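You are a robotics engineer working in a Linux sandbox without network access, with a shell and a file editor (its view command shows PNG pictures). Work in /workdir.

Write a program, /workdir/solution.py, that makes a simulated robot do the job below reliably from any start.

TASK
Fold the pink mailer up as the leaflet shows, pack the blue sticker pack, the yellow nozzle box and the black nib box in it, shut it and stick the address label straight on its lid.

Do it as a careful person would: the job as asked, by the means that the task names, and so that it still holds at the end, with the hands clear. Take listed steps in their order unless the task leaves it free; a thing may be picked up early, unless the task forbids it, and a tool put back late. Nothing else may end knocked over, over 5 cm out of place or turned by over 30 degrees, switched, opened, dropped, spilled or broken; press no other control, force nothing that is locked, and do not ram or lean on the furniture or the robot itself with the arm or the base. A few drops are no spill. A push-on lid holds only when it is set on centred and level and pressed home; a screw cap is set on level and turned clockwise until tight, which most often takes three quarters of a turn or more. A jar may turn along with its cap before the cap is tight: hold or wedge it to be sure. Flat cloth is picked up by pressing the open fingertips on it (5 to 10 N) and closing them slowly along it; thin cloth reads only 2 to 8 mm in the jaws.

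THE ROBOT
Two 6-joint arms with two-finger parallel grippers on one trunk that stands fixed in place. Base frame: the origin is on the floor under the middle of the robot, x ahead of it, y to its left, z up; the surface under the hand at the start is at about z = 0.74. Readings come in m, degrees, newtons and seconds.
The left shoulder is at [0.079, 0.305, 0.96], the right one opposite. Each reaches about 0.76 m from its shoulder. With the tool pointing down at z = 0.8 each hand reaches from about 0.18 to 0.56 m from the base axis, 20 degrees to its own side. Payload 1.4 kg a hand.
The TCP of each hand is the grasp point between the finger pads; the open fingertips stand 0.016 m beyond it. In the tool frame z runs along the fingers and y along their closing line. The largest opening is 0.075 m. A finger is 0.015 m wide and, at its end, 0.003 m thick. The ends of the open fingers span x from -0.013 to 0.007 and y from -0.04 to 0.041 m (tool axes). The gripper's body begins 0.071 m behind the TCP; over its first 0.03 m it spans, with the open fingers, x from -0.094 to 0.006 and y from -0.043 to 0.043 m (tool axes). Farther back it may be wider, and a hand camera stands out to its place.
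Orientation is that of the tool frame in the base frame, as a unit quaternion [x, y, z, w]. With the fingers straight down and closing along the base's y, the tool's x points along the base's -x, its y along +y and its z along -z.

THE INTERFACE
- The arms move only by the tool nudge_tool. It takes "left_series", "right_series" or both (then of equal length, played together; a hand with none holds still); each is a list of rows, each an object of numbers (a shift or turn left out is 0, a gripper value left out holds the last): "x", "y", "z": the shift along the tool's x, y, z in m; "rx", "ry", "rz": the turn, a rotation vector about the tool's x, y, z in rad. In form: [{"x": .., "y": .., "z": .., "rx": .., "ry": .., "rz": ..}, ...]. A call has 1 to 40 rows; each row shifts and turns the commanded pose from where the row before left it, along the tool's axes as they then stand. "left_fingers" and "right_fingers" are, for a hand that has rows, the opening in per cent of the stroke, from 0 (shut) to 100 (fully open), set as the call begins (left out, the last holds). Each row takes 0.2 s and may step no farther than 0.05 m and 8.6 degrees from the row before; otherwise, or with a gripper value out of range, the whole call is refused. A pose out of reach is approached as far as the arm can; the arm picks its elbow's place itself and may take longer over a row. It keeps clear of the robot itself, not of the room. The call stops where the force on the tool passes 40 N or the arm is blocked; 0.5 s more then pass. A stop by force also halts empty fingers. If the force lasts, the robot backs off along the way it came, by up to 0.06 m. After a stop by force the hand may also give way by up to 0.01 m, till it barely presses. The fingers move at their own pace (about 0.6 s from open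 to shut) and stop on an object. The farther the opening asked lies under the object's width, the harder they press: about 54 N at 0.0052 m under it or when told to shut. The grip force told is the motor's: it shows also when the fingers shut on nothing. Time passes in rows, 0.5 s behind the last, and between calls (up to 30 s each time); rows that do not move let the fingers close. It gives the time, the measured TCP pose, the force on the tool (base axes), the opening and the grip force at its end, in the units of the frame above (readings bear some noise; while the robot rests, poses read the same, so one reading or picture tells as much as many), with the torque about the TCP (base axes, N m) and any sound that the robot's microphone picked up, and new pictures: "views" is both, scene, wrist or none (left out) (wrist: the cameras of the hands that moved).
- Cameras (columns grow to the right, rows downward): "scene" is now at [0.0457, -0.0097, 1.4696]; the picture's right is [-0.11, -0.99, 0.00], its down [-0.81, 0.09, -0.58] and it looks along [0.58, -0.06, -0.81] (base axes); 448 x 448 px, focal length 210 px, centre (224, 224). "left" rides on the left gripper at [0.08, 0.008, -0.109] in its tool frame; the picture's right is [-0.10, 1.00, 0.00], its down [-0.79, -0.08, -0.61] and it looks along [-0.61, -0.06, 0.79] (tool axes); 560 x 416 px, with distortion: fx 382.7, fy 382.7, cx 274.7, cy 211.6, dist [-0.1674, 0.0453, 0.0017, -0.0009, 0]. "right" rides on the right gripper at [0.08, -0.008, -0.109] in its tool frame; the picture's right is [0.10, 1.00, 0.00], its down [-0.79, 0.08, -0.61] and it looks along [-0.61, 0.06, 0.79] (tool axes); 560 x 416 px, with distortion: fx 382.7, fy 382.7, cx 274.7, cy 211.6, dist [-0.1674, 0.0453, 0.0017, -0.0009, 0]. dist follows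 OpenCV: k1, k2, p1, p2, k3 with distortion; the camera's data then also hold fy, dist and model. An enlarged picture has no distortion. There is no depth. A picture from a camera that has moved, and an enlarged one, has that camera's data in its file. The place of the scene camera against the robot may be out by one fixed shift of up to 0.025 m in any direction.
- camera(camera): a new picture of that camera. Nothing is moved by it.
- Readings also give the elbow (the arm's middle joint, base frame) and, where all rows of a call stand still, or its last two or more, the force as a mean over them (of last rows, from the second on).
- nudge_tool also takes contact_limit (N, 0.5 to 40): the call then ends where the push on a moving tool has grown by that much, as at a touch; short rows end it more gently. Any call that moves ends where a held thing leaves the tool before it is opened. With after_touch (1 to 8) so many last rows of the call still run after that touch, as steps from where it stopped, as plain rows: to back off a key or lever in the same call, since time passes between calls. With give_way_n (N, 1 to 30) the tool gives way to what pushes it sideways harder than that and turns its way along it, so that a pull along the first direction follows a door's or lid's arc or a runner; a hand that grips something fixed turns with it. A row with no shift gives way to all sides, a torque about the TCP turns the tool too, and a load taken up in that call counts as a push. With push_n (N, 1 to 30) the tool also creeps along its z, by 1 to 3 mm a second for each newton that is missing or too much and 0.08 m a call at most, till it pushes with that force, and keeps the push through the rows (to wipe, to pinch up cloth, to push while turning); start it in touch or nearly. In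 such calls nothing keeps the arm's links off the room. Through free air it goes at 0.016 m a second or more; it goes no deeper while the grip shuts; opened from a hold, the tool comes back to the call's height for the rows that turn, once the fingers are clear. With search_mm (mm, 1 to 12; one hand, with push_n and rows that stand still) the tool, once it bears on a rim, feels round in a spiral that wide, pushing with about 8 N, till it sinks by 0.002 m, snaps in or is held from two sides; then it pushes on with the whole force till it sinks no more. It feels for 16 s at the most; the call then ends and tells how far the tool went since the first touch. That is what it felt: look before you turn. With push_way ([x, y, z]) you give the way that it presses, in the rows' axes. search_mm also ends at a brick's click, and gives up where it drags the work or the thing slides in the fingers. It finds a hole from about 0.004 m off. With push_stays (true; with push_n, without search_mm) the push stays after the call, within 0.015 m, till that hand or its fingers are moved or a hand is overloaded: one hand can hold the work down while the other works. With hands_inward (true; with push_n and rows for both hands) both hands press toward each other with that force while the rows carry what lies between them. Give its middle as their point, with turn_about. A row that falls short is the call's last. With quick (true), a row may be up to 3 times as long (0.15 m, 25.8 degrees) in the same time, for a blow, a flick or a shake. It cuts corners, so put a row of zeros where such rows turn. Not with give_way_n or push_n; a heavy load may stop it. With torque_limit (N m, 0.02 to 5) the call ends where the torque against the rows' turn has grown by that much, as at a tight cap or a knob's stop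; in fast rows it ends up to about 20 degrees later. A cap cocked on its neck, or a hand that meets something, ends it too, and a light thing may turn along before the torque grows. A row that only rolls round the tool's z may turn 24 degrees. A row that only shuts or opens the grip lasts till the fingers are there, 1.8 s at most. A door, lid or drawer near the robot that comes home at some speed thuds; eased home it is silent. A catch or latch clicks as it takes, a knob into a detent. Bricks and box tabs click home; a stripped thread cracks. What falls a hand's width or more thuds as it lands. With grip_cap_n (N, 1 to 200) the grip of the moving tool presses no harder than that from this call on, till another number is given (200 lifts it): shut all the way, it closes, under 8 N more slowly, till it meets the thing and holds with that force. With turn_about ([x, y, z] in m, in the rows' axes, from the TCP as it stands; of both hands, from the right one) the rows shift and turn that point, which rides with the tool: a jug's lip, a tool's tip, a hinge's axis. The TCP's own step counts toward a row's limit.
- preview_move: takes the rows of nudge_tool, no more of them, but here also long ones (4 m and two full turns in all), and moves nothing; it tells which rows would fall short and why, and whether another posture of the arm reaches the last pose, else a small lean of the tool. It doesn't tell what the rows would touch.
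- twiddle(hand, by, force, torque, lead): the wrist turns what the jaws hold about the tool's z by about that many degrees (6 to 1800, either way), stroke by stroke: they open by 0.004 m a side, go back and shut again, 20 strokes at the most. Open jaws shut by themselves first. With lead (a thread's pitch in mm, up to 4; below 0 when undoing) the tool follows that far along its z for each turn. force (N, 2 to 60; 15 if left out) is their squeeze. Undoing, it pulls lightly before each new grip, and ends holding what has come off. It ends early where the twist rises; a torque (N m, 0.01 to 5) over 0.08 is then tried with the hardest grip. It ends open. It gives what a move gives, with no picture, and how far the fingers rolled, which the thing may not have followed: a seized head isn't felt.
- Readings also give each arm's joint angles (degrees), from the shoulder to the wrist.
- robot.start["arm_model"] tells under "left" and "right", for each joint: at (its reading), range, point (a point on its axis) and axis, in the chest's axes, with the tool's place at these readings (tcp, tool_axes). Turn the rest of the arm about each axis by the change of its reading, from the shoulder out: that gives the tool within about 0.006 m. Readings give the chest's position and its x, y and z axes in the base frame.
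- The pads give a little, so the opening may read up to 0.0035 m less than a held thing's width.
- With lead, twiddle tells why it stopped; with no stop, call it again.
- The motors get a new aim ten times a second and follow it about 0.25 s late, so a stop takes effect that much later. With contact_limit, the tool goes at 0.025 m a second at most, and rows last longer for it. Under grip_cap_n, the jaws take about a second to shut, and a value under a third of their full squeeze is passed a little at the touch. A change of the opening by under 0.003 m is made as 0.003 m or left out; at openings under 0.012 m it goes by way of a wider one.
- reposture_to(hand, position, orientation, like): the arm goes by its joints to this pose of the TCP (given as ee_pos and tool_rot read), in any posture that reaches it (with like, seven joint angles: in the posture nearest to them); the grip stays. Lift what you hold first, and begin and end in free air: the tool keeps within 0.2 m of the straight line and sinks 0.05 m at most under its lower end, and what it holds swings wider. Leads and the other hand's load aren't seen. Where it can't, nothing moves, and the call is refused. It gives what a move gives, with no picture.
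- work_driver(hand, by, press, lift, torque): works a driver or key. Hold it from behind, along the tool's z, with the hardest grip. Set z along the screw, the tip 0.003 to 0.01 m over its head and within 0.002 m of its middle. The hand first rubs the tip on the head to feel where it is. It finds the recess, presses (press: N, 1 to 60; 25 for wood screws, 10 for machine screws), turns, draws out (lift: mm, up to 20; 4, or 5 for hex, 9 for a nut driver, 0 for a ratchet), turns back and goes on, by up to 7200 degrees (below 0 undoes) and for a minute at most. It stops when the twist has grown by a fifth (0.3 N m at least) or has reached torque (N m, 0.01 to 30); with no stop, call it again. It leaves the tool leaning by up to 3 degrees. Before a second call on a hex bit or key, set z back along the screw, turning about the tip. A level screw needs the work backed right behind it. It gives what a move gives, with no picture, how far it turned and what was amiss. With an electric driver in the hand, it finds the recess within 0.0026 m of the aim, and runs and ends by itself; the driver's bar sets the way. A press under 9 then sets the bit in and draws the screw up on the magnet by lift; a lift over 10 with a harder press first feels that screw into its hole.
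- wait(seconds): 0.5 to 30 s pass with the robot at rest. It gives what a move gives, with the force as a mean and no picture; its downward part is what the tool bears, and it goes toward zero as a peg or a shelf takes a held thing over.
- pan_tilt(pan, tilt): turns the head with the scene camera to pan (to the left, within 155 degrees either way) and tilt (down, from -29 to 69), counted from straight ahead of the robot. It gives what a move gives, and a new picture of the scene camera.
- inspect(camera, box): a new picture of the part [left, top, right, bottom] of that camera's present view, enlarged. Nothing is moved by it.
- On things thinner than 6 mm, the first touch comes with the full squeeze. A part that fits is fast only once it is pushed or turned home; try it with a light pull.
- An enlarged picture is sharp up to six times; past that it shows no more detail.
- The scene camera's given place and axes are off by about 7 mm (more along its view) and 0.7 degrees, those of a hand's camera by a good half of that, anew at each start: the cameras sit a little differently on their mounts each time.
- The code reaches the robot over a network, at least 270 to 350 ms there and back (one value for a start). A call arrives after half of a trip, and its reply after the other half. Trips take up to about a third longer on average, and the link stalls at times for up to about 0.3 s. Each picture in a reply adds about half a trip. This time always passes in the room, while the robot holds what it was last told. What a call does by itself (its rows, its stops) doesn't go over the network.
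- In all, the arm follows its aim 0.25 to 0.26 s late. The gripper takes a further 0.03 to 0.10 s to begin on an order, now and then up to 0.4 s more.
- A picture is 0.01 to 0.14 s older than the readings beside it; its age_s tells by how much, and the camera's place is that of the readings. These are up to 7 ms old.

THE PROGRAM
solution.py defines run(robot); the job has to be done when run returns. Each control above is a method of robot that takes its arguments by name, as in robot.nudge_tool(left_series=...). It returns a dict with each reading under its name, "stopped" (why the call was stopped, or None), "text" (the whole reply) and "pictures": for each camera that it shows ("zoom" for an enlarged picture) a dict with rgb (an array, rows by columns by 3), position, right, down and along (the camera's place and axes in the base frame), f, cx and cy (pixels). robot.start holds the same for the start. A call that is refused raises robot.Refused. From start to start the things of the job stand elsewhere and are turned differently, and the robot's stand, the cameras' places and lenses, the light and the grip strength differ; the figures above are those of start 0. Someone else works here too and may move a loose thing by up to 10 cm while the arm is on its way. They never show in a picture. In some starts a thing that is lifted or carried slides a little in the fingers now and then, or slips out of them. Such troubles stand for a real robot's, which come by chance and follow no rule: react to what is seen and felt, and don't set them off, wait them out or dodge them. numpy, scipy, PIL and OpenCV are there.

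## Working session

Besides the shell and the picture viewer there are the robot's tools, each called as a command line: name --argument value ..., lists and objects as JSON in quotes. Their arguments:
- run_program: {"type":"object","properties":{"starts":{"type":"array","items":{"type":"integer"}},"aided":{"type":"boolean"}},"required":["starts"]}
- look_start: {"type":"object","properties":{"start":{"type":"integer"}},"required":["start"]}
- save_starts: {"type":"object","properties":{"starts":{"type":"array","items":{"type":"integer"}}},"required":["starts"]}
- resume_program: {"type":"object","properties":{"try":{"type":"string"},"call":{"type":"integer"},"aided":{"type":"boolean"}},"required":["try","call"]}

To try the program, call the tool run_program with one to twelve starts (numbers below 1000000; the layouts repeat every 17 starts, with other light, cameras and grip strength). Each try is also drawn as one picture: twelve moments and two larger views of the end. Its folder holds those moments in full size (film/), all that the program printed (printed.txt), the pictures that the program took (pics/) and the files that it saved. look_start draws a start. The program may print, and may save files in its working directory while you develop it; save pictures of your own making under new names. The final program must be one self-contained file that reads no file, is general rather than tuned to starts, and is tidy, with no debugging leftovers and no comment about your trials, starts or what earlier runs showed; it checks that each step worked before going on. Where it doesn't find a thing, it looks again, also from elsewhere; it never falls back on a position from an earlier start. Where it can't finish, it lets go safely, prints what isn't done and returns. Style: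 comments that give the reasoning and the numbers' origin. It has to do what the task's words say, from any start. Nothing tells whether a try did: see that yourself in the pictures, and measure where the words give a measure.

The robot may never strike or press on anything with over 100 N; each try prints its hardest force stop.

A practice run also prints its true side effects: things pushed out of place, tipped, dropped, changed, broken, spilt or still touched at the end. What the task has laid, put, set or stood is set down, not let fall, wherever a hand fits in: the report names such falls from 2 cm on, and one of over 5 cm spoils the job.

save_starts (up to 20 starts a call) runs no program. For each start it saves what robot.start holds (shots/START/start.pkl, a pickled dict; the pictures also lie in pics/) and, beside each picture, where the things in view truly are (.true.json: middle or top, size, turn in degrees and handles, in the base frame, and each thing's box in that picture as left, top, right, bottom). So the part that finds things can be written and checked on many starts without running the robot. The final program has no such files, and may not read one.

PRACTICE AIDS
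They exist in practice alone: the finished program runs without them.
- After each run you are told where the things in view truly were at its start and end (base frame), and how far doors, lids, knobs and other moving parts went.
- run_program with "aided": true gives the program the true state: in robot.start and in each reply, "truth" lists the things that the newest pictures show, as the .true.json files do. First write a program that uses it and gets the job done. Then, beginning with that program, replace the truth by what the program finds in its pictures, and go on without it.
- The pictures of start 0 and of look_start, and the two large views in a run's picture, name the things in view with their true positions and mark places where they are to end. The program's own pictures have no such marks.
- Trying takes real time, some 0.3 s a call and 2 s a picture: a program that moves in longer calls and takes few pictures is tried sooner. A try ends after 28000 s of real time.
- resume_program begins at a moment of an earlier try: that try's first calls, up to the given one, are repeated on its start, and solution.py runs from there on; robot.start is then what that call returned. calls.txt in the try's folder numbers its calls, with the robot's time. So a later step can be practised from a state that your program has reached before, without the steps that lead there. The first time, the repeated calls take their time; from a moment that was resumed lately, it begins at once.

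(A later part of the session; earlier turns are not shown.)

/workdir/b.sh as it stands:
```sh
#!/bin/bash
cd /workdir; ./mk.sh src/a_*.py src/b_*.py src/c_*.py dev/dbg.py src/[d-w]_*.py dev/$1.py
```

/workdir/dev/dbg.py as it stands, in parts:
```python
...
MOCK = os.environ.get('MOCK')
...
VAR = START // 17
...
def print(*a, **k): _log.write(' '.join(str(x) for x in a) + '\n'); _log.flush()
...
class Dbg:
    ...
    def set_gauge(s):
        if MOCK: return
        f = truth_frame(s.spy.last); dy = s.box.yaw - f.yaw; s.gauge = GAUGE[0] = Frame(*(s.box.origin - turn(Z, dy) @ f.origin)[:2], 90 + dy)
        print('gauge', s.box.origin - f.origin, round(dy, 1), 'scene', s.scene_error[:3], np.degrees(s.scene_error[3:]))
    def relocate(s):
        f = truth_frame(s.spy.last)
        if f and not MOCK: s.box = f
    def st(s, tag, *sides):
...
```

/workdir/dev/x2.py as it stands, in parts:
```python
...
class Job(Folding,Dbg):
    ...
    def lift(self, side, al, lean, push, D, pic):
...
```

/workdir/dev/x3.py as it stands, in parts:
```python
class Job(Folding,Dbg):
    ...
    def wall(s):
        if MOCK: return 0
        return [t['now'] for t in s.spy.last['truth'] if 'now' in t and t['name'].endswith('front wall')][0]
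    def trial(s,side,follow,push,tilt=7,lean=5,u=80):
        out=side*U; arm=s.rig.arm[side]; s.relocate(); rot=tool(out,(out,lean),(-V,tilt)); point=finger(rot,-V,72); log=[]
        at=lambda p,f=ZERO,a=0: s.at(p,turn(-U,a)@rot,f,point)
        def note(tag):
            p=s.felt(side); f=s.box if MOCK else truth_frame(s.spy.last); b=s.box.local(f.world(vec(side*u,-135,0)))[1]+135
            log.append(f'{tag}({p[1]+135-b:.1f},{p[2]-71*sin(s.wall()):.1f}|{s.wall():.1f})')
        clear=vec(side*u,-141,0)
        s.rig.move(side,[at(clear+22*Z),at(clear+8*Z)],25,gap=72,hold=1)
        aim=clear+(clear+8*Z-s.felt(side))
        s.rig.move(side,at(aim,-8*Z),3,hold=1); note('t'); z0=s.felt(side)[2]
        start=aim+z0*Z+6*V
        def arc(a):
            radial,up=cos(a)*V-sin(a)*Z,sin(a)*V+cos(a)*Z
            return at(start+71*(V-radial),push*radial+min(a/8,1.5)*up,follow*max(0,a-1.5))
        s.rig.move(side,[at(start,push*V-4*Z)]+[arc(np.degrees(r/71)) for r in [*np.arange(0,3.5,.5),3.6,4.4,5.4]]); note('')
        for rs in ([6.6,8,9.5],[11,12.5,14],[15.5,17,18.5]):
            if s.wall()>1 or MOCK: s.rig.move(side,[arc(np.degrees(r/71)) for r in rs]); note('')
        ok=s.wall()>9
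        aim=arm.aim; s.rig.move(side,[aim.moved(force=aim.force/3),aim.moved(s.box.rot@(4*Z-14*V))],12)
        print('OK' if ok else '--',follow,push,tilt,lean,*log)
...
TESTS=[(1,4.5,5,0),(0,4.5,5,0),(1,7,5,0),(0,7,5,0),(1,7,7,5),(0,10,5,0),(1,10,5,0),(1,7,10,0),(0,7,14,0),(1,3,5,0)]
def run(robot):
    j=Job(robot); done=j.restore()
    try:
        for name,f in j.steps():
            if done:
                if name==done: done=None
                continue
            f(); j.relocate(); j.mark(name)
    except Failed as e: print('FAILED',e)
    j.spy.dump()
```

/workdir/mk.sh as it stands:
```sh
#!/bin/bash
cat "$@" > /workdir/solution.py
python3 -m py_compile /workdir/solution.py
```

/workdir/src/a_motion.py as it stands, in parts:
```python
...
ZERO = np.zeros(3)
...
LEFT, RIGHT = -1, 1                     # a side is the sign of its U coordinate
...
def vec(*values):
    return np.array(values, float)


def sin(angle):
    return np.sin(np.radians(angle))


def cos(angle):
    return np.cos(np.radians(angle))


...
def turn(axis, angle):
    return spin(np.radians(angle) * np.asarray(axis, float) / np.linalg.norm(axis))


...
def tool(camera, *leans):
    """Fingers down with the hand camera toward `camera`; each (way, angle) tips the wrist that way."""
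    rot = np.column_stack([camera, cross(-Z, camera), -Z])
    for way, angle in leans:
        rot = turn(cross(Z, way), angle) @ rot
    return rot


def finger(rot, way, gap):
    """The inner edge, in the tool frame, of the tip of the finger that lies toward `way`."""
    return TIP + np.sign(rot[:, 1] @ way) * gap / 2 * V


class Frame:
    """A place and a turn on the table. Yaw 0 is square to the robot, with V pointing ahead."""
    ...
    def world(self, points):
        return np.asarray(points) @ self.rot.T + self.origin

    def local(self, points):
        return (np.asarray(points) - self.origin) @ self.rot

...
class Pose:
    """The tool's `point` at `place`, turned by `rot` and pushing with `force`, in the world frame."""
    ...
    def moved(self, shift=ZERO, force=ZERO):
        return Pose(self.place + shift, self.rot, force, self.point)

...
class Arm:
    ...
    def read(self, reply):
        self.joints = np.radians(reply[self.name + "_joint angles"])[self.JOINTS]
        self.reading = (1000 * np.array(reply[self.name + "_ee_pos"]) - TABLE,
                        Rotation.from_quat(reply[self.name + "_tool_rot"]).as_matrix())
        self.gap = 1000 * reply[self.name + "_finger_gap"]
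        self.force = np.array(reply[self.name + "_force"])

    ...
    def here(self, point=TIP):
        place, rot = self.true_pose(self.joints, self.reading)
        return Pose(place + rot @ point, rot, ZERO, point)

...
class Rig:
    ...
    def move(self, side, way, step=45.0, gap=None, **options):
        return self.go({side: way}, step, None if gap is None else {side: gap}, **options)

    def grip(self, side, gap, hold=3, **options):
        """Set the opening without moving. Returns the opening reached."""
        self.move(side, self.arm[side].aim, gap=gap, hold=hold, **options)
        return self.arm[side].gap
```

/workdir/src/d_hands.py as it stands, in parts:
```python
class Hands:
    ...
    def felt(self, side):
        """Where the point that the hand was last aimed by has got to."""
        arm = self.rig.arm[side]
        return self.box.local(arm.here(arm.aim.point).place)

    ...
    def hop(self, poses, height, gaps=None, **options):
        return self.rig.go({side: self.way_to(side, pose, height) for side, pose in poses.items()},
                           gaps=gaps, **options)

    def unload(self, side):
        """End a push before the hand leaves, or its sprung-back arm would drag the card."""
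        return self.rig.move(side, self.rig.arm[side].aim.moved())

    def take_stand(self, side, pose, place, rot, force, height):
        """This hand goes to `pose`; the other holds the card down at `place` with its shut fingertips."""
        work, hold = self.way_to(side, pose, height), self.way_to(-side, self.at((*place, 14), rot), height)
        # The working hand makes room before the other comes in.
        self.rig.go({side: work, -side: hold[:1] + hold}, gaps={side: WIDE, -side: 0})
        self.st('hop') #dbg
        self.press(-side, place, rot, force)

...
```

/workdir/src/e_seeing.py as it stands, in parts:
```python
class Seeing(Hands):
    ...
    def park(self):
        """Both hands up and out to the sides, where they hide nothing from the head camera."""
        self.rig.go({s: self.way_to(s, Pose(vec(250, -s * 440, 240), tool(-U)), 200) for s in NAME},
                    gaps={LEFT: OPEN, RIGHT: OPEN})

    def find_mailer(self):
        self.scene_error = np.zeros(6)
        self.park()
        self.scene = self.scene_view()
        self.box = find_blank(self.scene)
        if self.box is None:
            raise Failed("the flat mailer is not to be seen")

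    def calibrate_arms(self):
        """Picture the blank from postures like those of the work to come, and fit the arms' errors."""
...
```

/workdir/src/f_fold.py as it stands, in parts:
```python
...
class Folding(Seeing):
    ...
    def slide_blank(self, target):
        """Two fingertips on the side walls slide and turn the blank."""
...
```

```bash
cd /workdir
python3 - <<'EOF'
s=open('dev/x3.py').read()
a=s.index("    def trial"); b=s.index("def run(robot)")
s=s[:a]+'''    def lift(s,side,edge,inward,length,rot,push,tops,holder=0):
        arm=s.rig.arm[side]; edge=vec(*edge,0); point=finger(rot,-inward,72); at=lambda p,f=ZERO: s.at(p,rot,f,point)
        clear=edge-6*inward
        s.rig.move(side,[at(clear+25*Z),at(clear+8*Z)],25,gap=72,hold=1)
        aim=clear+(clear+8*Z-s.felt(side))
        s.rig.move(side,at(aim,-8*Z),3,hold=1); s.st('touch',side); start=aim+s.felt(side)[2]*Z+6*inward
        def arc(a):
            radial,up=cos(a)*inward-sin(a)*Z,sin(a)*inward+cos(a)*Z
            return at(start+length*(inward-radial),min(push,4+a*1.5)*radial+min(a/5,2.5)*up)
        s.rig.move(side,[at(start,4*inward-4*Z)]+[arc(np.degrees(r/length)) for r in [*np.arange(0,3.5,.5),3.6,4.4]])
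        if holder: h=s.rig.arm[-side].aim; s.rig.move(-side,h.moved(force=h.force-holder*s.box.rot@inward))
        a0=4
        for top in tops:
            s.rig.move(side,[arc(a) for a in np.linspace(a0,top,5)[1:]]); a0=top; s.st(top,side,-side)
            if not MOCK and (s.felt(side)-edge)@inward>length*(1-cos(top))+12: break
        if holder: s.rig.move(-side,h)
        aim=arm.aim; s.rig.move(side,[aim.moved(force=aim.force/3),aim.moved(s.box.rot@(8*Z-24*inward))],12); s.st('rest')
    def over(s,side):
        out=side*U; rot=tool(out,(out,24),(-V,6)); point=finger(rot,-V,64); crease=vec(side*82,-64,3); s.unload(-side); s.relocate()
        s.take_stand(side,s.at((side*82,-105,50),rot),(-side*20,27),tool(-V,(-V,12),(-out,28)),24,60)
        at=lambda p,f=ZERO: s.at(crease+p,rot,f,point); deep=min(12,71*sin(s.wall())-2)
        s.rig.move(side,[at(h*Z-79*V) for h in (42,-1)],25,gap=64)
        s.rig.move(side,[at((71*sin(a)-3-deep)*Z-(71*cos(a)-3)*V,3*V) for a in np.linspace(max(s.wall(),8),45,6)],10); s.st(45,side)
        s.rig.move(side,[at((71*sin(a)-15)*Z-(71*cos(a)+1)*V,2*V) for a in (56,67,78)],10); s.st(78,side)
        for aa in ((92,104),(116,128),(140,152,164)):
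            s.rig.move(side,[at(52*(sin(a)*Z-cos(a)*V),4*(sin(a)*V+cos(a)*Z)) for a in aa],10); s.st(aa[-1],side,-side)
        s.rig.move(side,at(52*V+3*Z,-10*Z),10,hold=5); s.st('flat',side,-side)
        s.rig.move(side,[at(52*(sin(a)*Z-cos(a)*V)) for a in (150,120,90)]+[at(h*Z-25*V) for h in (52,95)],25); s.st('rest',side); s.unload(-side)
    def pinch(s,side,u,grip,force,clear):
        out=side*U; s.relocate(); rot=tool(out,(-V,2)); arm=s.rig.arm[side]; far=vec(side*u,-135-clear+75,3); print('pinch',u,grip,force,clear)
        point=finger(rot,V,75); at=lambda p,f=ZERO,a=0: s.at(p,turn(-U,a)@rot,f,point)
        s.hop({side:at(far+8*Z)},50,{side:75},hold=1); aim=far+(far+8*Z-s.felt(side))
        s.rig.move(side,[at(aim),Pose(s.box.world(aim-37*V-2*Z),s.box.rot@rot,-force*Z)],3,hold=1); s.st('press',side)
        s.rig.grip(side,0,hold=6,grip_cap_n=grip); s.st('shut',side)
        if arm.gap>55 or MOCK:
            point=finger(rot,V,75 if MOCK else arm.gap); pivot=s.box.local(arm.here(point).place)
            for aa in ((1,2,3,4,6),(8,10,12),(15,18,21),(25,30,35)):
                if not s.rig.move(side,[at(pivot,-force*Z,a) for a in aa]): break
                s.st(aa[-1],side)
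        s.rig.move(side,arm.aim.moved(),gap=75,hold=2); s.rig.move(side,arm.aim.moved(40*Z)); s.st('rest')
    def steps(s):
        side=RIGHT; out=side*U
        def cal():
            s.box=Frame(*MOCK_BOX,0) if MOCK else None
            s.park() if MOCK else s.find_mailer()
            s.calibrate_arms(); s.set_gauge()
        def drag():
            s.table_edge=200; s.touched=False; s.slide_blank(Frame(378,-30,0))
        def hard():
            for push in (13,16,19):
                s.relocate(); rot=tool(out,(-V,6)); s.unload(-side); print('push',push)
                s.take_stand(side,s.at((side*45,-105,45),rot),(side*5,28),tool(-out,(-out,36),(V,10)),30,60)
                s.lift(side,(side*45,-135),V,71,rot,push,(12,18,26),5)
                if s.wall()>2: break
            s.over(side)
        def pinch():
            s.rig.move(-side,s.at((-side*200,0,120),tool(-V)))
            for t in ((0,12,26,4),(60,12,26,4),(60,18,30,3),(60,8,26,3),(0,18,30,0)):
                s.pinch(side,*t)
                if s.wall()>2: break
            s.over(side)
        def ear():
            rot=tool(-V,(out,7),(V,3))
            s.take_stand(side,s.at((side*130,-92,40),rot),(-side*30,-30),tool(-V,(-out,25)),24,80)
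            s.lift(side,(side*159.5,-92),-out,60,rot,8,(20,44)); s.relocate(); s.unload(-side); rot=tool(out,(-V,8))
            s.take_stand(side,s.at((side*117,-105,45),rot),(side*15,20),tool(-V,(-V,3),(-out,34)),26,60)
            s.lift(side,(side*117,-133),V,69,rot,7,(12,24,40))
            s.over(side)
        return [('cal',cal),('drag',drag),('tests',[hard,pinch,ear][VAR%3])]
'''+s[b:]
open('dev/x3.py','w').write(s)
EOF
./b.sh x3; for n in 9 26 43; do python3 dev/mock.py $n 378,-30 | grep -v 'view\|longer' | cut -c1-100 | sort -u | tr '\n' ';'; echo; done
```

```text
  18 arms=38(fore/m5);  26 arms=31(fore/m5);  hop arms=40(fore/m5);  touch arms=37(fore/m5);push 13;push 16;push 19;time 126;
  12 arms=31(plate/m5);  12 arms=33(plate/m5);  21 arms=29(plate/m5);  21 arms=30(plate/m5);  35 arms=38(plate/m5);  press arms=40(cam/m5);  press arms=41(cam/m5);  rest arms=34(plate/m5);  rest joint=4(r4) arms=34(plate/m5);pinch 0 12 26 4;pinch 0 18 30 0;pinch 60 12 26 4;pinch 60 18 30 3;pinch 60 8 26 3;time 142;
time 91;
```

```bash
cd /workdir; ls; wc -l src/*.py dev/*.py
```

```text
__pycache__
b.sh
dev
geo.py
last.sh
mk.sh
mont.py
pics
res.py
runs
shots
solution.py
src
start0
state
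   269 src/a_motion.py
    55 src/b_mailer.py
   330 src/c_eyes.py
    38 src/d_hands.py
    57 src/e_seeing.py
   219 src/f_fold.py
     5 dev/a.py
    48 dev/cal.py
    25 dev/cal2.py
    20 dev/calls.py
    37 dev/col.py
    12 dev/cpl.py
   116 dev/dbg.py
    30 dev/e1.py
    20 dev/e2.py
    25 dev/e3.py
    41 dev/e4.py
    17 dev/e5.py
    63 dev/e6.py
    65 dev/e7.py
    17 dev/e8.py
    26 dev/e9.py
    31 dev/kin.py
    24 dev/lay.py
    20 dev/lay2.py
    81 dev/lib0.py
    43 dev/lib1.py
   123 dev/lib2.py
    57 dev/mock.py
    12 dev/ov.py
    18 dev/prim.py
    12 dev/q.py
    38 dev/rect.py
    21 dev/stiff.py
    12 dev/t1.py
    12 dev/t2.py
    14 dev/t3.py
    32 dev/t4.py
    22 dev/tips.py
    33 dev/x1.py
    44 dev/x2.py
    86 dev/x3.py
    17 dev/zb.py
  2287 total
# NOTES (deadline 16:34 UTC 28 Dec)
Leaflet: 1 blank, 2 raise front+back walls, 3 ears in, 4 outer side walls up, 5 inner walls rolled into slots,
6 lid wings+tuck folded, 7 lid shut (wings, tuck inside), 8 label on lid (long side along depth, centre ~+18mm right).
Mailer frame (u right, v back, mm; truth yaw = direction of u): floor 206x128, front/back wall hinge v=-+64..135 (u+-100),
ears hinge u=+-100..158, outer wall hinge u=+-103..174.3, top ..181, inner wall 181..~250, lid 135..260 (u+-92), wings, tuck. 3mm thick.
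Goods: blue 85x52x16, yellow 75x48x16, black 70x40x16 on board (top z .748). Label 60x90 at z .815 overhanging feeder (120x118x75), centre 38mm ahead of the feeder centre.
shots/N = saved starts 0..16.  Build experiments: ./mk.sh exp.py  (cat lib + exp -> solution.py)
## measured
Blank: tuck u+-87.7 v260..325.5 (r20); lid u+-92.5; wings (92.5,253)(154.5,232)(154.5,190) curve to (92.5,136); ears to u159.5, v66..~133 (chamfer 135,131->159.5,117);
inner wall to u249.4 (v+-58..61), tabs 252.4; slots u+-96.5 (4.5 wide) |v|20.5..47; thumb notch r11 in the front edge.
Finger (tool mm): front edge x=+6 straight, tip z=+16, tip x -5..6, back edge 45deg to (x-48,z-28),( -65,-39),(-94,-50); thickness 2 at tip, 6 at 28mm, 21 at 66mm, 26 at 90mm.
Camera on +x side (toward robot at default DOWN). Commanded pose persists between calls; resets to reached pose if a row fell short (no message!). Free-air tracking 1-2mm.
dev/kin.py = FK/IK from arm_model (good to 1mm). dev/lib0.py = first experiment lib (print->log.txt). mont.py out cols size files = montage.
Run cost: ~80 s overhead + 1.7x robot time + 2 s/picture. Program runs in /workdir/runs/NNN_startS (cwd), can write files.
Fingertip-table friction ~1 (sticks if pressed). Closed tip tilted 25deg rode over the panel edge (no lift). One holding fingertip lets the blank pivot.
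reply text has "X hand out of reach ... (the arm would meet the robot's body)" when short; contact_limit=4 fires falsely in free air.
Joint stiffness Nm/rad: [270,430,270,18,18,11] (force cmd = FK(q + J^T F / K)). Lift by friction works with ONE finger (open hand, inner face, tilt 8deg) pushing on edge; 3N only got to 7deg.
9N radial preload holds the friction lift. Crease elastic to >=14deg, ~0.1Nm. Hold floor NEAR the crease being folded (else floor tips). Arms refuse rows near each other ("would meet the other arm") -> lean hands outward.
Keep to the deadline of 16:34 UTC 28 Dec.
```

```bash
cd /workdir; cat dev/x3.py; cat b.sh
```

```text
class Job(Folding,Dbg):
    def __init__(s,robot):
        spy=Spy(robot); s.setup(spy); s.rig=Rig(spy); s.hint({})
    def near(s): return RIGHT if s.box.origin[1]<0 else LEFT
    def wall(s):
        if MOCK: return 0
        return [t['now'] for t in s.spy.last['truth'] if 'now' in t and t['name'].endswith('front wall')][0]
    def lift(s,side,edge,inward,length,rot,push,tops,holder=0):
        arm=s.rig.arm[side]; edge=vec(*edge,0); point=finger(rot,-inward,72); at=lambda p,f=ZERO: s.at(p,rot,f,point)
        clear=edge-6*inward
        s.rig.move(side,[at(clear+25*Z),at(clear+8*Z)],25,gap=72,hold=1)
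        aim=clear+(clear+8*Z-s.felt(side))
        s.rig.move(side,at(aim,-8*Z),3,hold=1); s.st('touch',side); start=aim+s.felt(side)[2]*Z+6*inward
        def arc(a):
            radial,up=cos(a)*inward-sin(a)*Z,sin(a)*inward+cos(a)*Z
            return at(start+length*(inward-radial),min(push,4+a*1.5)*radial+min(a/5,2.5)*up)
        s.rig.move(side,[at(start,4*inward-4*Z)]+[arc(np.degrees(r/length)) for r in [*np.arange(0,3.5,.5),3.6,4.4]])
        if holder: h=s.rig.arm[-side].aim; s.rig.move(-side,h.moved(force=h.force-holder*s.box.rot@inward))
        a0=4
        for top in tops:
            s.rig.move(side,[arc(a) for a in np.linspace(a0,top,5)[1:]]); a0=top; s.st(top,side,-side)
            if not MOCK and (s.felt(side)-edge)@inward>length*(1-cos(top))+12: break
        if holder: s.rig.move(-side,h)
        aim=arm.aim; s.rig.move(side,[aim.moved(force=aim.force/3),aim.moved(s.box.rot@(8*Z-24*inward))],12); s.st('rest')
    def over(s,side):
        out=side*U; rot=tool(out,(out,24),(-V,6)); point=finger(rot,-V,64); crease=vec(side*82,-64,3); s.unload(-side); s.relocate()
        s.take_stand(side,s.at((side*82,-105,50),rot),(-side*20,27),tool(-V,(-V,12),(-out,28)),24,60)
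        at=lambda p,f=ZERO: s.at(crease+p,rot,f,point); deep=min(12,71*sin(s.wall())-2)
        s.rig.move(side,[at(h*Z-79*V) for h in (42,-1)],25,gap=64)
        s.rig.move(side,[at((71*sin(a)-3-deep)*Z-(71*cos(a)-3)*V,3*V) for a in np.linspace(max(s.wall(),8),45,6)],10); s.st(45,side)
        s.rig.move(side,[at((71*sin(a)-15)*Z-(71*cos(a)+1)*V,2*V) for a in (56,67,78)],10); s.st(78,side)
        for aa in ((92,104),(116,128),(140,152,164)):
            s.rig.move(side,[at(52*(sin(a)*Z-cos(a)*V),4*(sin(a)*V+cos(a)*Z)) for a in aa],10); s.st(aa[-1],side,-side)
        s.rig.move(side,at(52*V+3*Z,-10*Z),10,hold=5); s.st('flat',side,-side)
        s.rig.move(side,[at(52*(sin(a)*Z-cos(a)*V)) for a in (150,120,90)]+[at(h*Z-25*V) for h in (52,95)],25); s.st('rest',side); s.unload(-side)
    def pinch(s,side,u,grip,force,clear):
        out=side*U; s.relocate(); rot=tool(out,(-V,2)); arm=s.rig.arm[side]; far=vec(side*u,-135-clear+75,3); print('pinch',u,grip,force,clear)
        point=finger(rot,V,75); at=lambda p,f=ZERO,a=0: s.at(p,turn(-U,a)@rot,f,point)
        s.hop({side:at(far+8*Z)},50,{side:75},hold=1); aim=far+(far+8*Z-s.felt(side))
        s.rig.move(side,[at(aim),Pose(s.box.world(aim-37*V-2*Z),s.box.rot@rot,-force*Z)],3,hold=1); s.st('press',side)
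        s.rig.grip(side,0,hold=6,grip_cap_n=grip); s.st('shut',side)
        if arm.gap>55 or MOCK:
            point=finger(rot,V,75 if MOCK else arm.gap); pivot=s.box.local(arm.here(point).place)
            for aa in ((1,2,3,4,6),(8,10,12),(15,18,21),(25,30,35)):
                if not s.rig.move(side,[at(pivot,-force*Z,a) for a in aa]): break
                s.st(aa[-1],side)
        s.rig.move(side,arm.aim.moved(),gap=75,hold=2); s.rig.move(side,arm.aim.moved(40*Z)); s.st('rest')
    def steps(s):
        side=RIGHT; out=side*U
        def cal():
            s.box=Frame(*MOCK_BOX,0) if MOCK else None
            s.park() if MOCK else s.find_mailer()
            s.calibrate_arms(); s.set_gauge()
        def drag():
            s.table_edge=200; s.touched=False; s.slide_blank(Frame(378,-30,0))
        def hard():
            for push in (13,16,19):
                s.relocate(); rot=tool(out,(-V,6)); s.unload(-side); print('push',push)
                s.take_stand(side,s.at((side*45,-105,45),rot),(side*5,28),tool(-out,(-out,36),(V,10)),30,60)
                s.lift(side,(side*45,-135),V,71,rot,push,(12,18,26),5)
                if s.wall()>2: break
            s.over(side)
        def pinch():
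            s.rig.move(-side,s.at((-side*200,0,120),tool(-V)))
            for t in ((0,12,26,4),(60,12,26,4),(60,18,30,3),(60,8,26,3),(0,18,30,0)):
                s.pinch(side,*t)
                if s.wall()>2: break
            s.over(side)
        def ear():
            rot=tool(-V,(out,7),(V,3))
            s.take_stand(side,s.at((side*130,-92,40),rot),(-side*30,-30),tool(-V,(-out,25)),24,80)
            s.lift(side,(side*159.5,-92),-out,60,rot,8,(20,44)); s.relocate(); s.unload(-side); rot=tool(out,(-V,8))
            s.take_stand(side,s.at((side*117,-105,45),rot),(side*15,20),tool(-V,(-V,3),(-out,34)),26,60)
            s.lift(side,(side*117,-133),V,69,rot,7,(12,24,40))
            s.over(side)
        return [('cal',cal),('drag',drag),('tests',[hard,pinch,ear][VAR%3])]
def run(robot):
    j=Job(robot); done=j.restore()
    try:
        for name,f in j.steps():
            if done:
                if name==done: done=None
                continue
            f(); j.relocate(); j.mark(name)
    except Failed as e: print('FAILED',e)
    j.spy.dump()
#!/bin/bash
cd /workdir; ./mk.sh src/a_*.py src/b_*.py src/c_*.py dev/dbg.py src/[d-w]_*.py dev/$1.py
```

```bash
cd /workdir; cat src/a_motion.py src/b_mailer.py
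```

```text
import numpy as np
import cv2
from scipy.ndimage import map_coordinates
from scipy.optimize import least_squares
from scipy.spatial.transform import Rotation

# All lengths are in mm, angles in degrees and forces in N. The world frame is the base frame
# lowered to the table top. The box frame has its origin under the middle of the mailer's floor,
# U to the right along the front wall, V toward the lid and Z up.
U, V, Z = np.eye(3)
ZERO = np.zeros(3)
TABLE = np.array([0.0, 0.0, 740.0])
LEFT, RIGHT = -1, 1                     # a side is the sign of its U coordinate
NAME = {LEFT: "left", RIGHT: "right"}
TIP = np.array([0.0, 0.0, 16.0])        # the fingertips in the tool frame
OPEN = 75.0


class Failed(Exception):
    """A step did not work and cannot be mended."""


def vec(*values):
    return np.array(values, float)


def sin(angle):
    return np.sin(np.radians(angle))


def cos(angle):
    return np.cos(np.radians(angle))


def wrap(angle, period=360.0):
    return (angle + period / 2) % period - period / 2


def cross(a, b):
    """The cross product along the last axis, several times quicker than numpy's for small arrays."""
    return a[..., [1, 2, 0]] * b[..., [2, 0, 1]] - a[..., [2, 0, 1]] * b[..., [1, 2, 0]]


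def spin(rotvec):
    """The matrix of a rotation vector in radians."""
    return cv2.Rodrigues(np.asarray(rotvec, float))[0]


def turn(axis, angle):
    return spin(np.radians(angle) * np.asarray(axis, float) / np.linalg.norm(axis))


def unspin(matrix):
    return Rotation.from_matrix(matrix).as_rotvec()


def tool(camera, *leans):
    """Fingers down with the hand camera toward `camera`; each (way, angle) tips the wrist that way."""
    rot = np.column_stack([camera, cross(-Z, camera), -Z])
    for way, angle in leans:
        rot = turn(cross(Z, way), angle) @ rot
    return rot


def finger(rot, way, gap):
    """The inner edge, in the tool frame, of the tip of the finger that lies toward `way`."""
    return TIP + np.sign(rot[:, 1] @ way) * gap / 2 * V


class Frame:
    """A place and a turn on the table. Yaw 0 is square to the robot, with V pointing ahead."""

    def __init__(self, x, y, yaw):
        self.origin, self.yaw = vec(x, y, 0), yaw
        self.rot = turn(Z, yaw - 90)

    def world(self, points):
        return np.asarray(points) @ self.rot.T + self.origin

    def local(self, points):
        return (np.asarray(points) - self.origin) @ self.rot

    def pose(self, place, rot, force=ZERO, point=TIP):
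        return Pose(self.world(place), self.rot @ rot, self.rot @ force, point)


class Pose:
    """The tool's `point` at `place`, turned by `rot` and pushing with `force`, in the world frame."""

    def __init__(self, place, rot, force=ZERO, point=TIP):
        self.place, self.rot, self.force, self.point = place, rot, force, point

    def at(self, point):
        return self.place + self.rot @ (point - self.point)

    def moved(self, shift=ZERO, force=ZERO):
        return Pose(self.place + shift, self.rot, force, self.point)

    def toward(self, other, share):
        start = self.at(other.point)
        return Pose(start + share * (other.place - start),
                    spin(share * unspin(other.rot @ self.rot.T)) @ self.rot,
                    self.force + share * (other.force - self.force), other.point)


class Arm:
    """One arm: its kinematics, how it truly stands against its readings, and its last command."""

    JOINTS = [0, 1, 3, 4, 5, 6]         # the third of the seven listed joints is fixed
    # N mm per radian, measured by pressing on the table. Commanding the deflection that a force
    # causes lets a soft arm push with a known force and keep its fingertip in place.
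    STIFFNESS = 1000 * vec(270, 430, 270, 18, 18, 11)

    def __init__(self, start, side):
        self.name = NAME[side]
        model = start["arm_model"][self.name]
        chest, axes = 1000 * np.array(start["chest position"]) - TABLE, np.array(start["chest axes"])
        self.home = np.radians(model["at"])[self.JOINTS]
        self.low, self.high = np.radians(model["range"])[self.JOINTS].T
        self.points = 1000 * np.array(model["point"])[self.JOINTS] @ axes + chest
        self.axes = np.array(model["axis"])[self.JOINTS] @ axes
        self.axes /= np.linalg.norm(self.axes, axis=1, keepdims=True)
        self.tcp = 1000 * np.array(model["tcp"]) @ axes + chest
        self.rot = spin(unspin((np.array(model["tool_axes"]) @ axes).T))
        self.offsets = np.zeros(6)      # true joint angles less the read ones
        self.shift = np.zeros(3)        # true place of the shoulder less the modelled one
        self.mount = np.zeros(6)        # the hand camera's error on its mount: shift, rotation vector
        self.longer = 0.0               # how much lower the fingertips touch than the camera showed
        self.read(start)
        self.rebase()

    def read(self, reply):
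        self.joints = np.radians(reply[self.name + "_joint angles"])[self.JOINTS]
        self.reading = (1000 * np.array(reply[self.name + "_ee_pos"]) - TABLE,
                        Rotation.from_quat(reply[self.name + "_tool_rot"]).as_matrix())
        self.gap = 1000 * reply[self.name + "_finger_gap"]
        self.force = np.array(reply[self.name + "_force"])

    def rebase(self):
        """After a stop the robot's command is the pose that it has reached."""
        self.command, self.aim, self.seed = self.reading, self.here(), self.joints + self.offsets

    def chain(self, joints):
        """The TCP, the tool's rotation, and a point and the axis of each joint."""
        rot, shift, points, axes = np.eye(3), ZERO, np.empty((6, 3)), np.empty((6, 3))
        for i in range(6):
            points[i], axes[i] = rot @ self.points[i] + shift, rot @ self.axes[i]
            step = spin(axes[i] * (joints[i] - self.home[i]))
            rot, shift = step @ rot, step @ (shift - points[i]) + points[i]
        return rot @ self.tcp + shift, rot @ self.rot, points, axes

    def true_pose(self, joints, reading):
        """The read pose, corrected by what the joint offsets do to the model."""
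        place, rot = self.chain(joints)[:2]
        true_place, true_rot = self.chain(joints + self.offsets)[:2]
        return reading[0] + true_place - place + self.shift, true_rot @ rot.T @ reading[1]

    def here(self, point=TIP):
        place, rot = self.true_pose(self.joints, self.reading)
        return Pose(place + rot @ point, rot, ZERO, point)

    def lengthen(self, error):
        self.longer, self.shift = self.longer + error, self.shift - error * Z
        self.aim = self.aim.moved(-error * Z, self.aim.force)

    def solve(self, pose, seed=None, margin=1.0):
        """True joint angles for a pose, `margin` degrees inside their limits, and the miss in mm."""
        joints = self.seed if seed is None else seed
        target, room = pose.at(ZERO) - self.shift, np.radians(margin)
        for _ in range(40):
            place, rot, points, axes = self.chain(joints)
            error = np.r_[target - place, 200 * unspin(pose.rot @ rot.T)]
            if np.linalg.norm(error) < 0.02:
                break
            jacobian = np.r_[cross(axes, place - points).T, 200 * axes.T]
            step = jacobian.T @ np.linalg.solve(jacobian @ jacobian.T + 50 * np.eye(6), error)
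            joints = np.clip(joints + step / max(1, np.abs(step).max() / 0.4),
                             self.low + self.offsets + room, self.high + self.offsets - room)
        return joints, np.linalg.norm(error)

    def order(self, pose):
        """The pose to command, in the robot's own terms, so that the tool truly gets to `pose`."""
        self.seed, self.miss = self.solve(pose)
        if self.miss > 1:               # at a joint's limit the search can stray; start it afresh
            self.seed, self.miss = min((self.seed, self.miss), self.solve(pose, self.home), key=lambda found: found[1])
        points, axes = self.chain(self.seed)[2:]
        bend = cross(axes, pose.place - self.shift - points) @ pose.force / self.STIFFNESS
        return self.chain(np.clip(self.seed - self.offsets + bend, self.low + 0.01, self.high - 0.01))[:2]


class Rig:
    """Both arms and the cameras, moved through lists of poses."""

    def __init__(self, robot):
        self.robot = robot
        self.arm = {side: Arm(robot.start, side) for side in NAME}
        self.reply = robot.start
        self.heard = ""

    def take(self, reply):
        self.reply = reply
        self.heard += reply["text"]
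        for arm in self.arm.values():
            arm.read(reply)
        return reply

    def rows(self, ways, step):
        """Commands for each hand along its way; the hands reach their n-th poses together."""
        commands = {side: [self.arm[side].command] for side in ways}
        for i in range(max(map(len, ways.values()))):
            legs = {side: (self.arm[side].aim, way[min(i, len(way) - 1)]) for side, way in ways.items()}
            count = 1
            for a, b in legs.values():
                length = max(np.linalg.norm(b.at(p) - a.at(p)) for p in (ZERO, b.point))
                angle = np.degrees(np.linalg.norm(unspin(b.rot @ a.rot.T)))
                # Forces are ramped by 5 N a row, so that the arm does not ring.
                count = max(count, length / step, angle / 7.5, np.linalg.norm(b.force - a.force) / 5)
            count = int(np.ceil(count - 1e-6))
            for k in range(1, count + 1):
                for side, (a, b) in legs.items():
                    commands[side].append(self.arm[side].order(a.toward(b, k / count)))
                    self.arm[side].aim = b
        rows = {side: [] for side in ways}
        for k in range(len(commands[side]) - 1):
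            legs = {side: (*c[k], c[k + 1][0] - c[k][0], unspin(c[k][1].T @ c[k + 1][1]))
                    for side, c in commands.items()}
            # A row may step 50 mm and 8.6 degrees (0.15 rad) at most.
            parts = int(max(max(np.linalg.norm(d) / 49, np.linalg.norm(w) / 0.147)
                            for _, _, d, w in legs.values())) + 1
            for side, (_, rot, shift, twist) in legs.items():
                for j in range(parts):
                    local = (rot @ spin(twist * j / parts)).T @ shift / 1000
                    rows[side].append(np.r_[local, twist] / parts)
        return rows

    def go(self, ways, step=45.0, gaps=None, hold=0, views=None, **options):
        """Move along `ways` (side: a pose or a list of them) at `step` mm a row, then rest `hold` rows.

        `gaps` (side: opening) are set as the move begins. Returns whether the move ran to its end.
        """
        ways = {side: way if isinstance(way, list) else [way] for side, way in ways.items()}
        rows = {side: r + [np.zeros(6)] * hold for side, r in self.rows(ways, step).items()}
        total = len(next(iter(rows.values())))
        for first in range(0, total, 40):
            call = dict(options, views=views) if views and first + 40 >= total else dict(options)
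            for side, series in rows.items():
                arm, series = self.arm[side], series[first:first + 40]
                call[arm.name + "_series"] = [dict(zip(("x", "y", "z", "rx", "ry", "rz"), map(float, row)))
                                              for row in series]
                if gaps and side in gaps:
                    call[arm.name + "_fingers"] = float(np.clip(100 * gaps[side] / OPEN, 0, 100))
                for row in series:
                    place, rot = arm.command
                    arm.command = place + rot @ (1000 * row[:3]), rot @ spin(row[3:])
            reply = self.take(self.robot.nudge_tool(**call))
            short = [side for side in NAME if reply["stopped"] or NAME[side] + " hand out of reach" in reply["text"]]
            for side in short:
                self.arm[side].rebase()
            if short:
                return False
        return True

    def move(self, side, way, step=45.0, gap=None, **options):
        return self.go({side: way}, step, None if gap is None else {side: gap}, **options)

    def grip(self, side, gap, hold=3, **options):
        """Set the opening without moving. Returns the opening reached."""
        self.move(side, self.arm[side].aim, gap=gap, hold=hold, **options)
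        return self.arm[side].gap


# The blank's die line, measured in pictures: for each panel its parent, its crease (a point and the
# way in which the panel runs out from it) and its outline. Side panels are given for the right side.
CARD = 3.0
MIDDLE_PANELS = {
    "floor": (None, None, None, [(-103, -64), (103, -64), (103, 64), (-103, 64)]),
    "front": ("floor", (0, -64), (0, -1), [(-100, -135), (100, -135), (100, -64), (-100, -64)]),
    "back": ("floor", (0, 64), (0, 1), [(-100, 64), (100, 64), (100, 135), (-100, 135)]),
    "lid": ("back", (0, 135), (0, 1), [(-92.5, 135), (92.5, 135), (92.5, 260), (-92.5, 260)]),
    "tuck": ("lid", (0, 260), (0, 1), [(-87.7, 260), (87.7, 260), (87.7, 305.5), (82, 319.6), (67.7, 325.5),
                                       (-67.7, 325.5), (-82, 319.6), (-87.7, 305.5)]),
}
SIDE_PANELS = {
    "front ear": ("front", (100, 0), (1, 0), [(100, -134), (135, -131), (159.5, -117), (159.5, -66), (100, -66)]),
    "back ear": ("back", (100, 0), (1, 0), [(100, 66), (159.5, 66), (159.5, 117), (135, 131), (100, 134)]),
    "outer": ("floor", (103, 0), (1, 0), [(103, -65), (174.3, -65), (174.3, 65), (103, 65)]),
    "top": ("outer", (174.3, 0), (1, 0), [(174.3, -61), (181, -61), (181, 61), (174.3, 61)]),
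    "inner": ("top", (181, 0), (1, 0), [(181, -61), (249.4, -58), (249.4, 58), (181, 61)]),
    "wing": ("lid", (92.5, 0), (1, 0), [(92.5, 136), (112, 141), (130, 154), (144, 171), (154.5, 190),
                                        (154.5, 232), (92.5, 253)]),
}


def panel_table():
    """Panels by name, or by (name, side): parent, crease point, crease axis, outline."""
    table = {}
    for side, panels in ((None, MIDDLE_PANELS), (LEFT, SIDE_PANELS), (RIGHT, SIDE_PANELS)):
        mirror = vec(side or 1, 1, 1)
        for name, (parent, point, way, outline) in panels.items():
            corners = np.column_stack([outline, np.zeros(len(outline))]) * mirror
            crease = (vec(*point, CARD / 2) * mirror, cross(vec(*way, 0) * mirror, Z)) if parent else (None, None)
            table[(name, side) if side else name] = ((parent, side) if parent in SIDE_PANELS else parent,
                                                     *crease, corners[::side or 1])
    return table


PANELS = panel_table()


def fold(angles):
    """Rotation and shift of each panel in the box frame when the creases stand at `angles`."""
    placed = {"floor": (np.eye(3), ZERO)}
    for key, (parent, point, axis, _) in PANELS.items():
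        if parent:
            rot, shift = placed[parent]
            bend = turn(axis, angles.get(key, 0.0))
            placed[key] = rot @ bend, shift + rot @ (point - bend @ point)
    return placed


def slabs(angles):
    """The corners of each panel's two faces in the box frame."""
    return {key: np.r_[PANELS[key][3], PANELS[key][3] + CARD * Z] @ rot.T + shift
            for key, (rot, shift) in fold(angles).items()}
```

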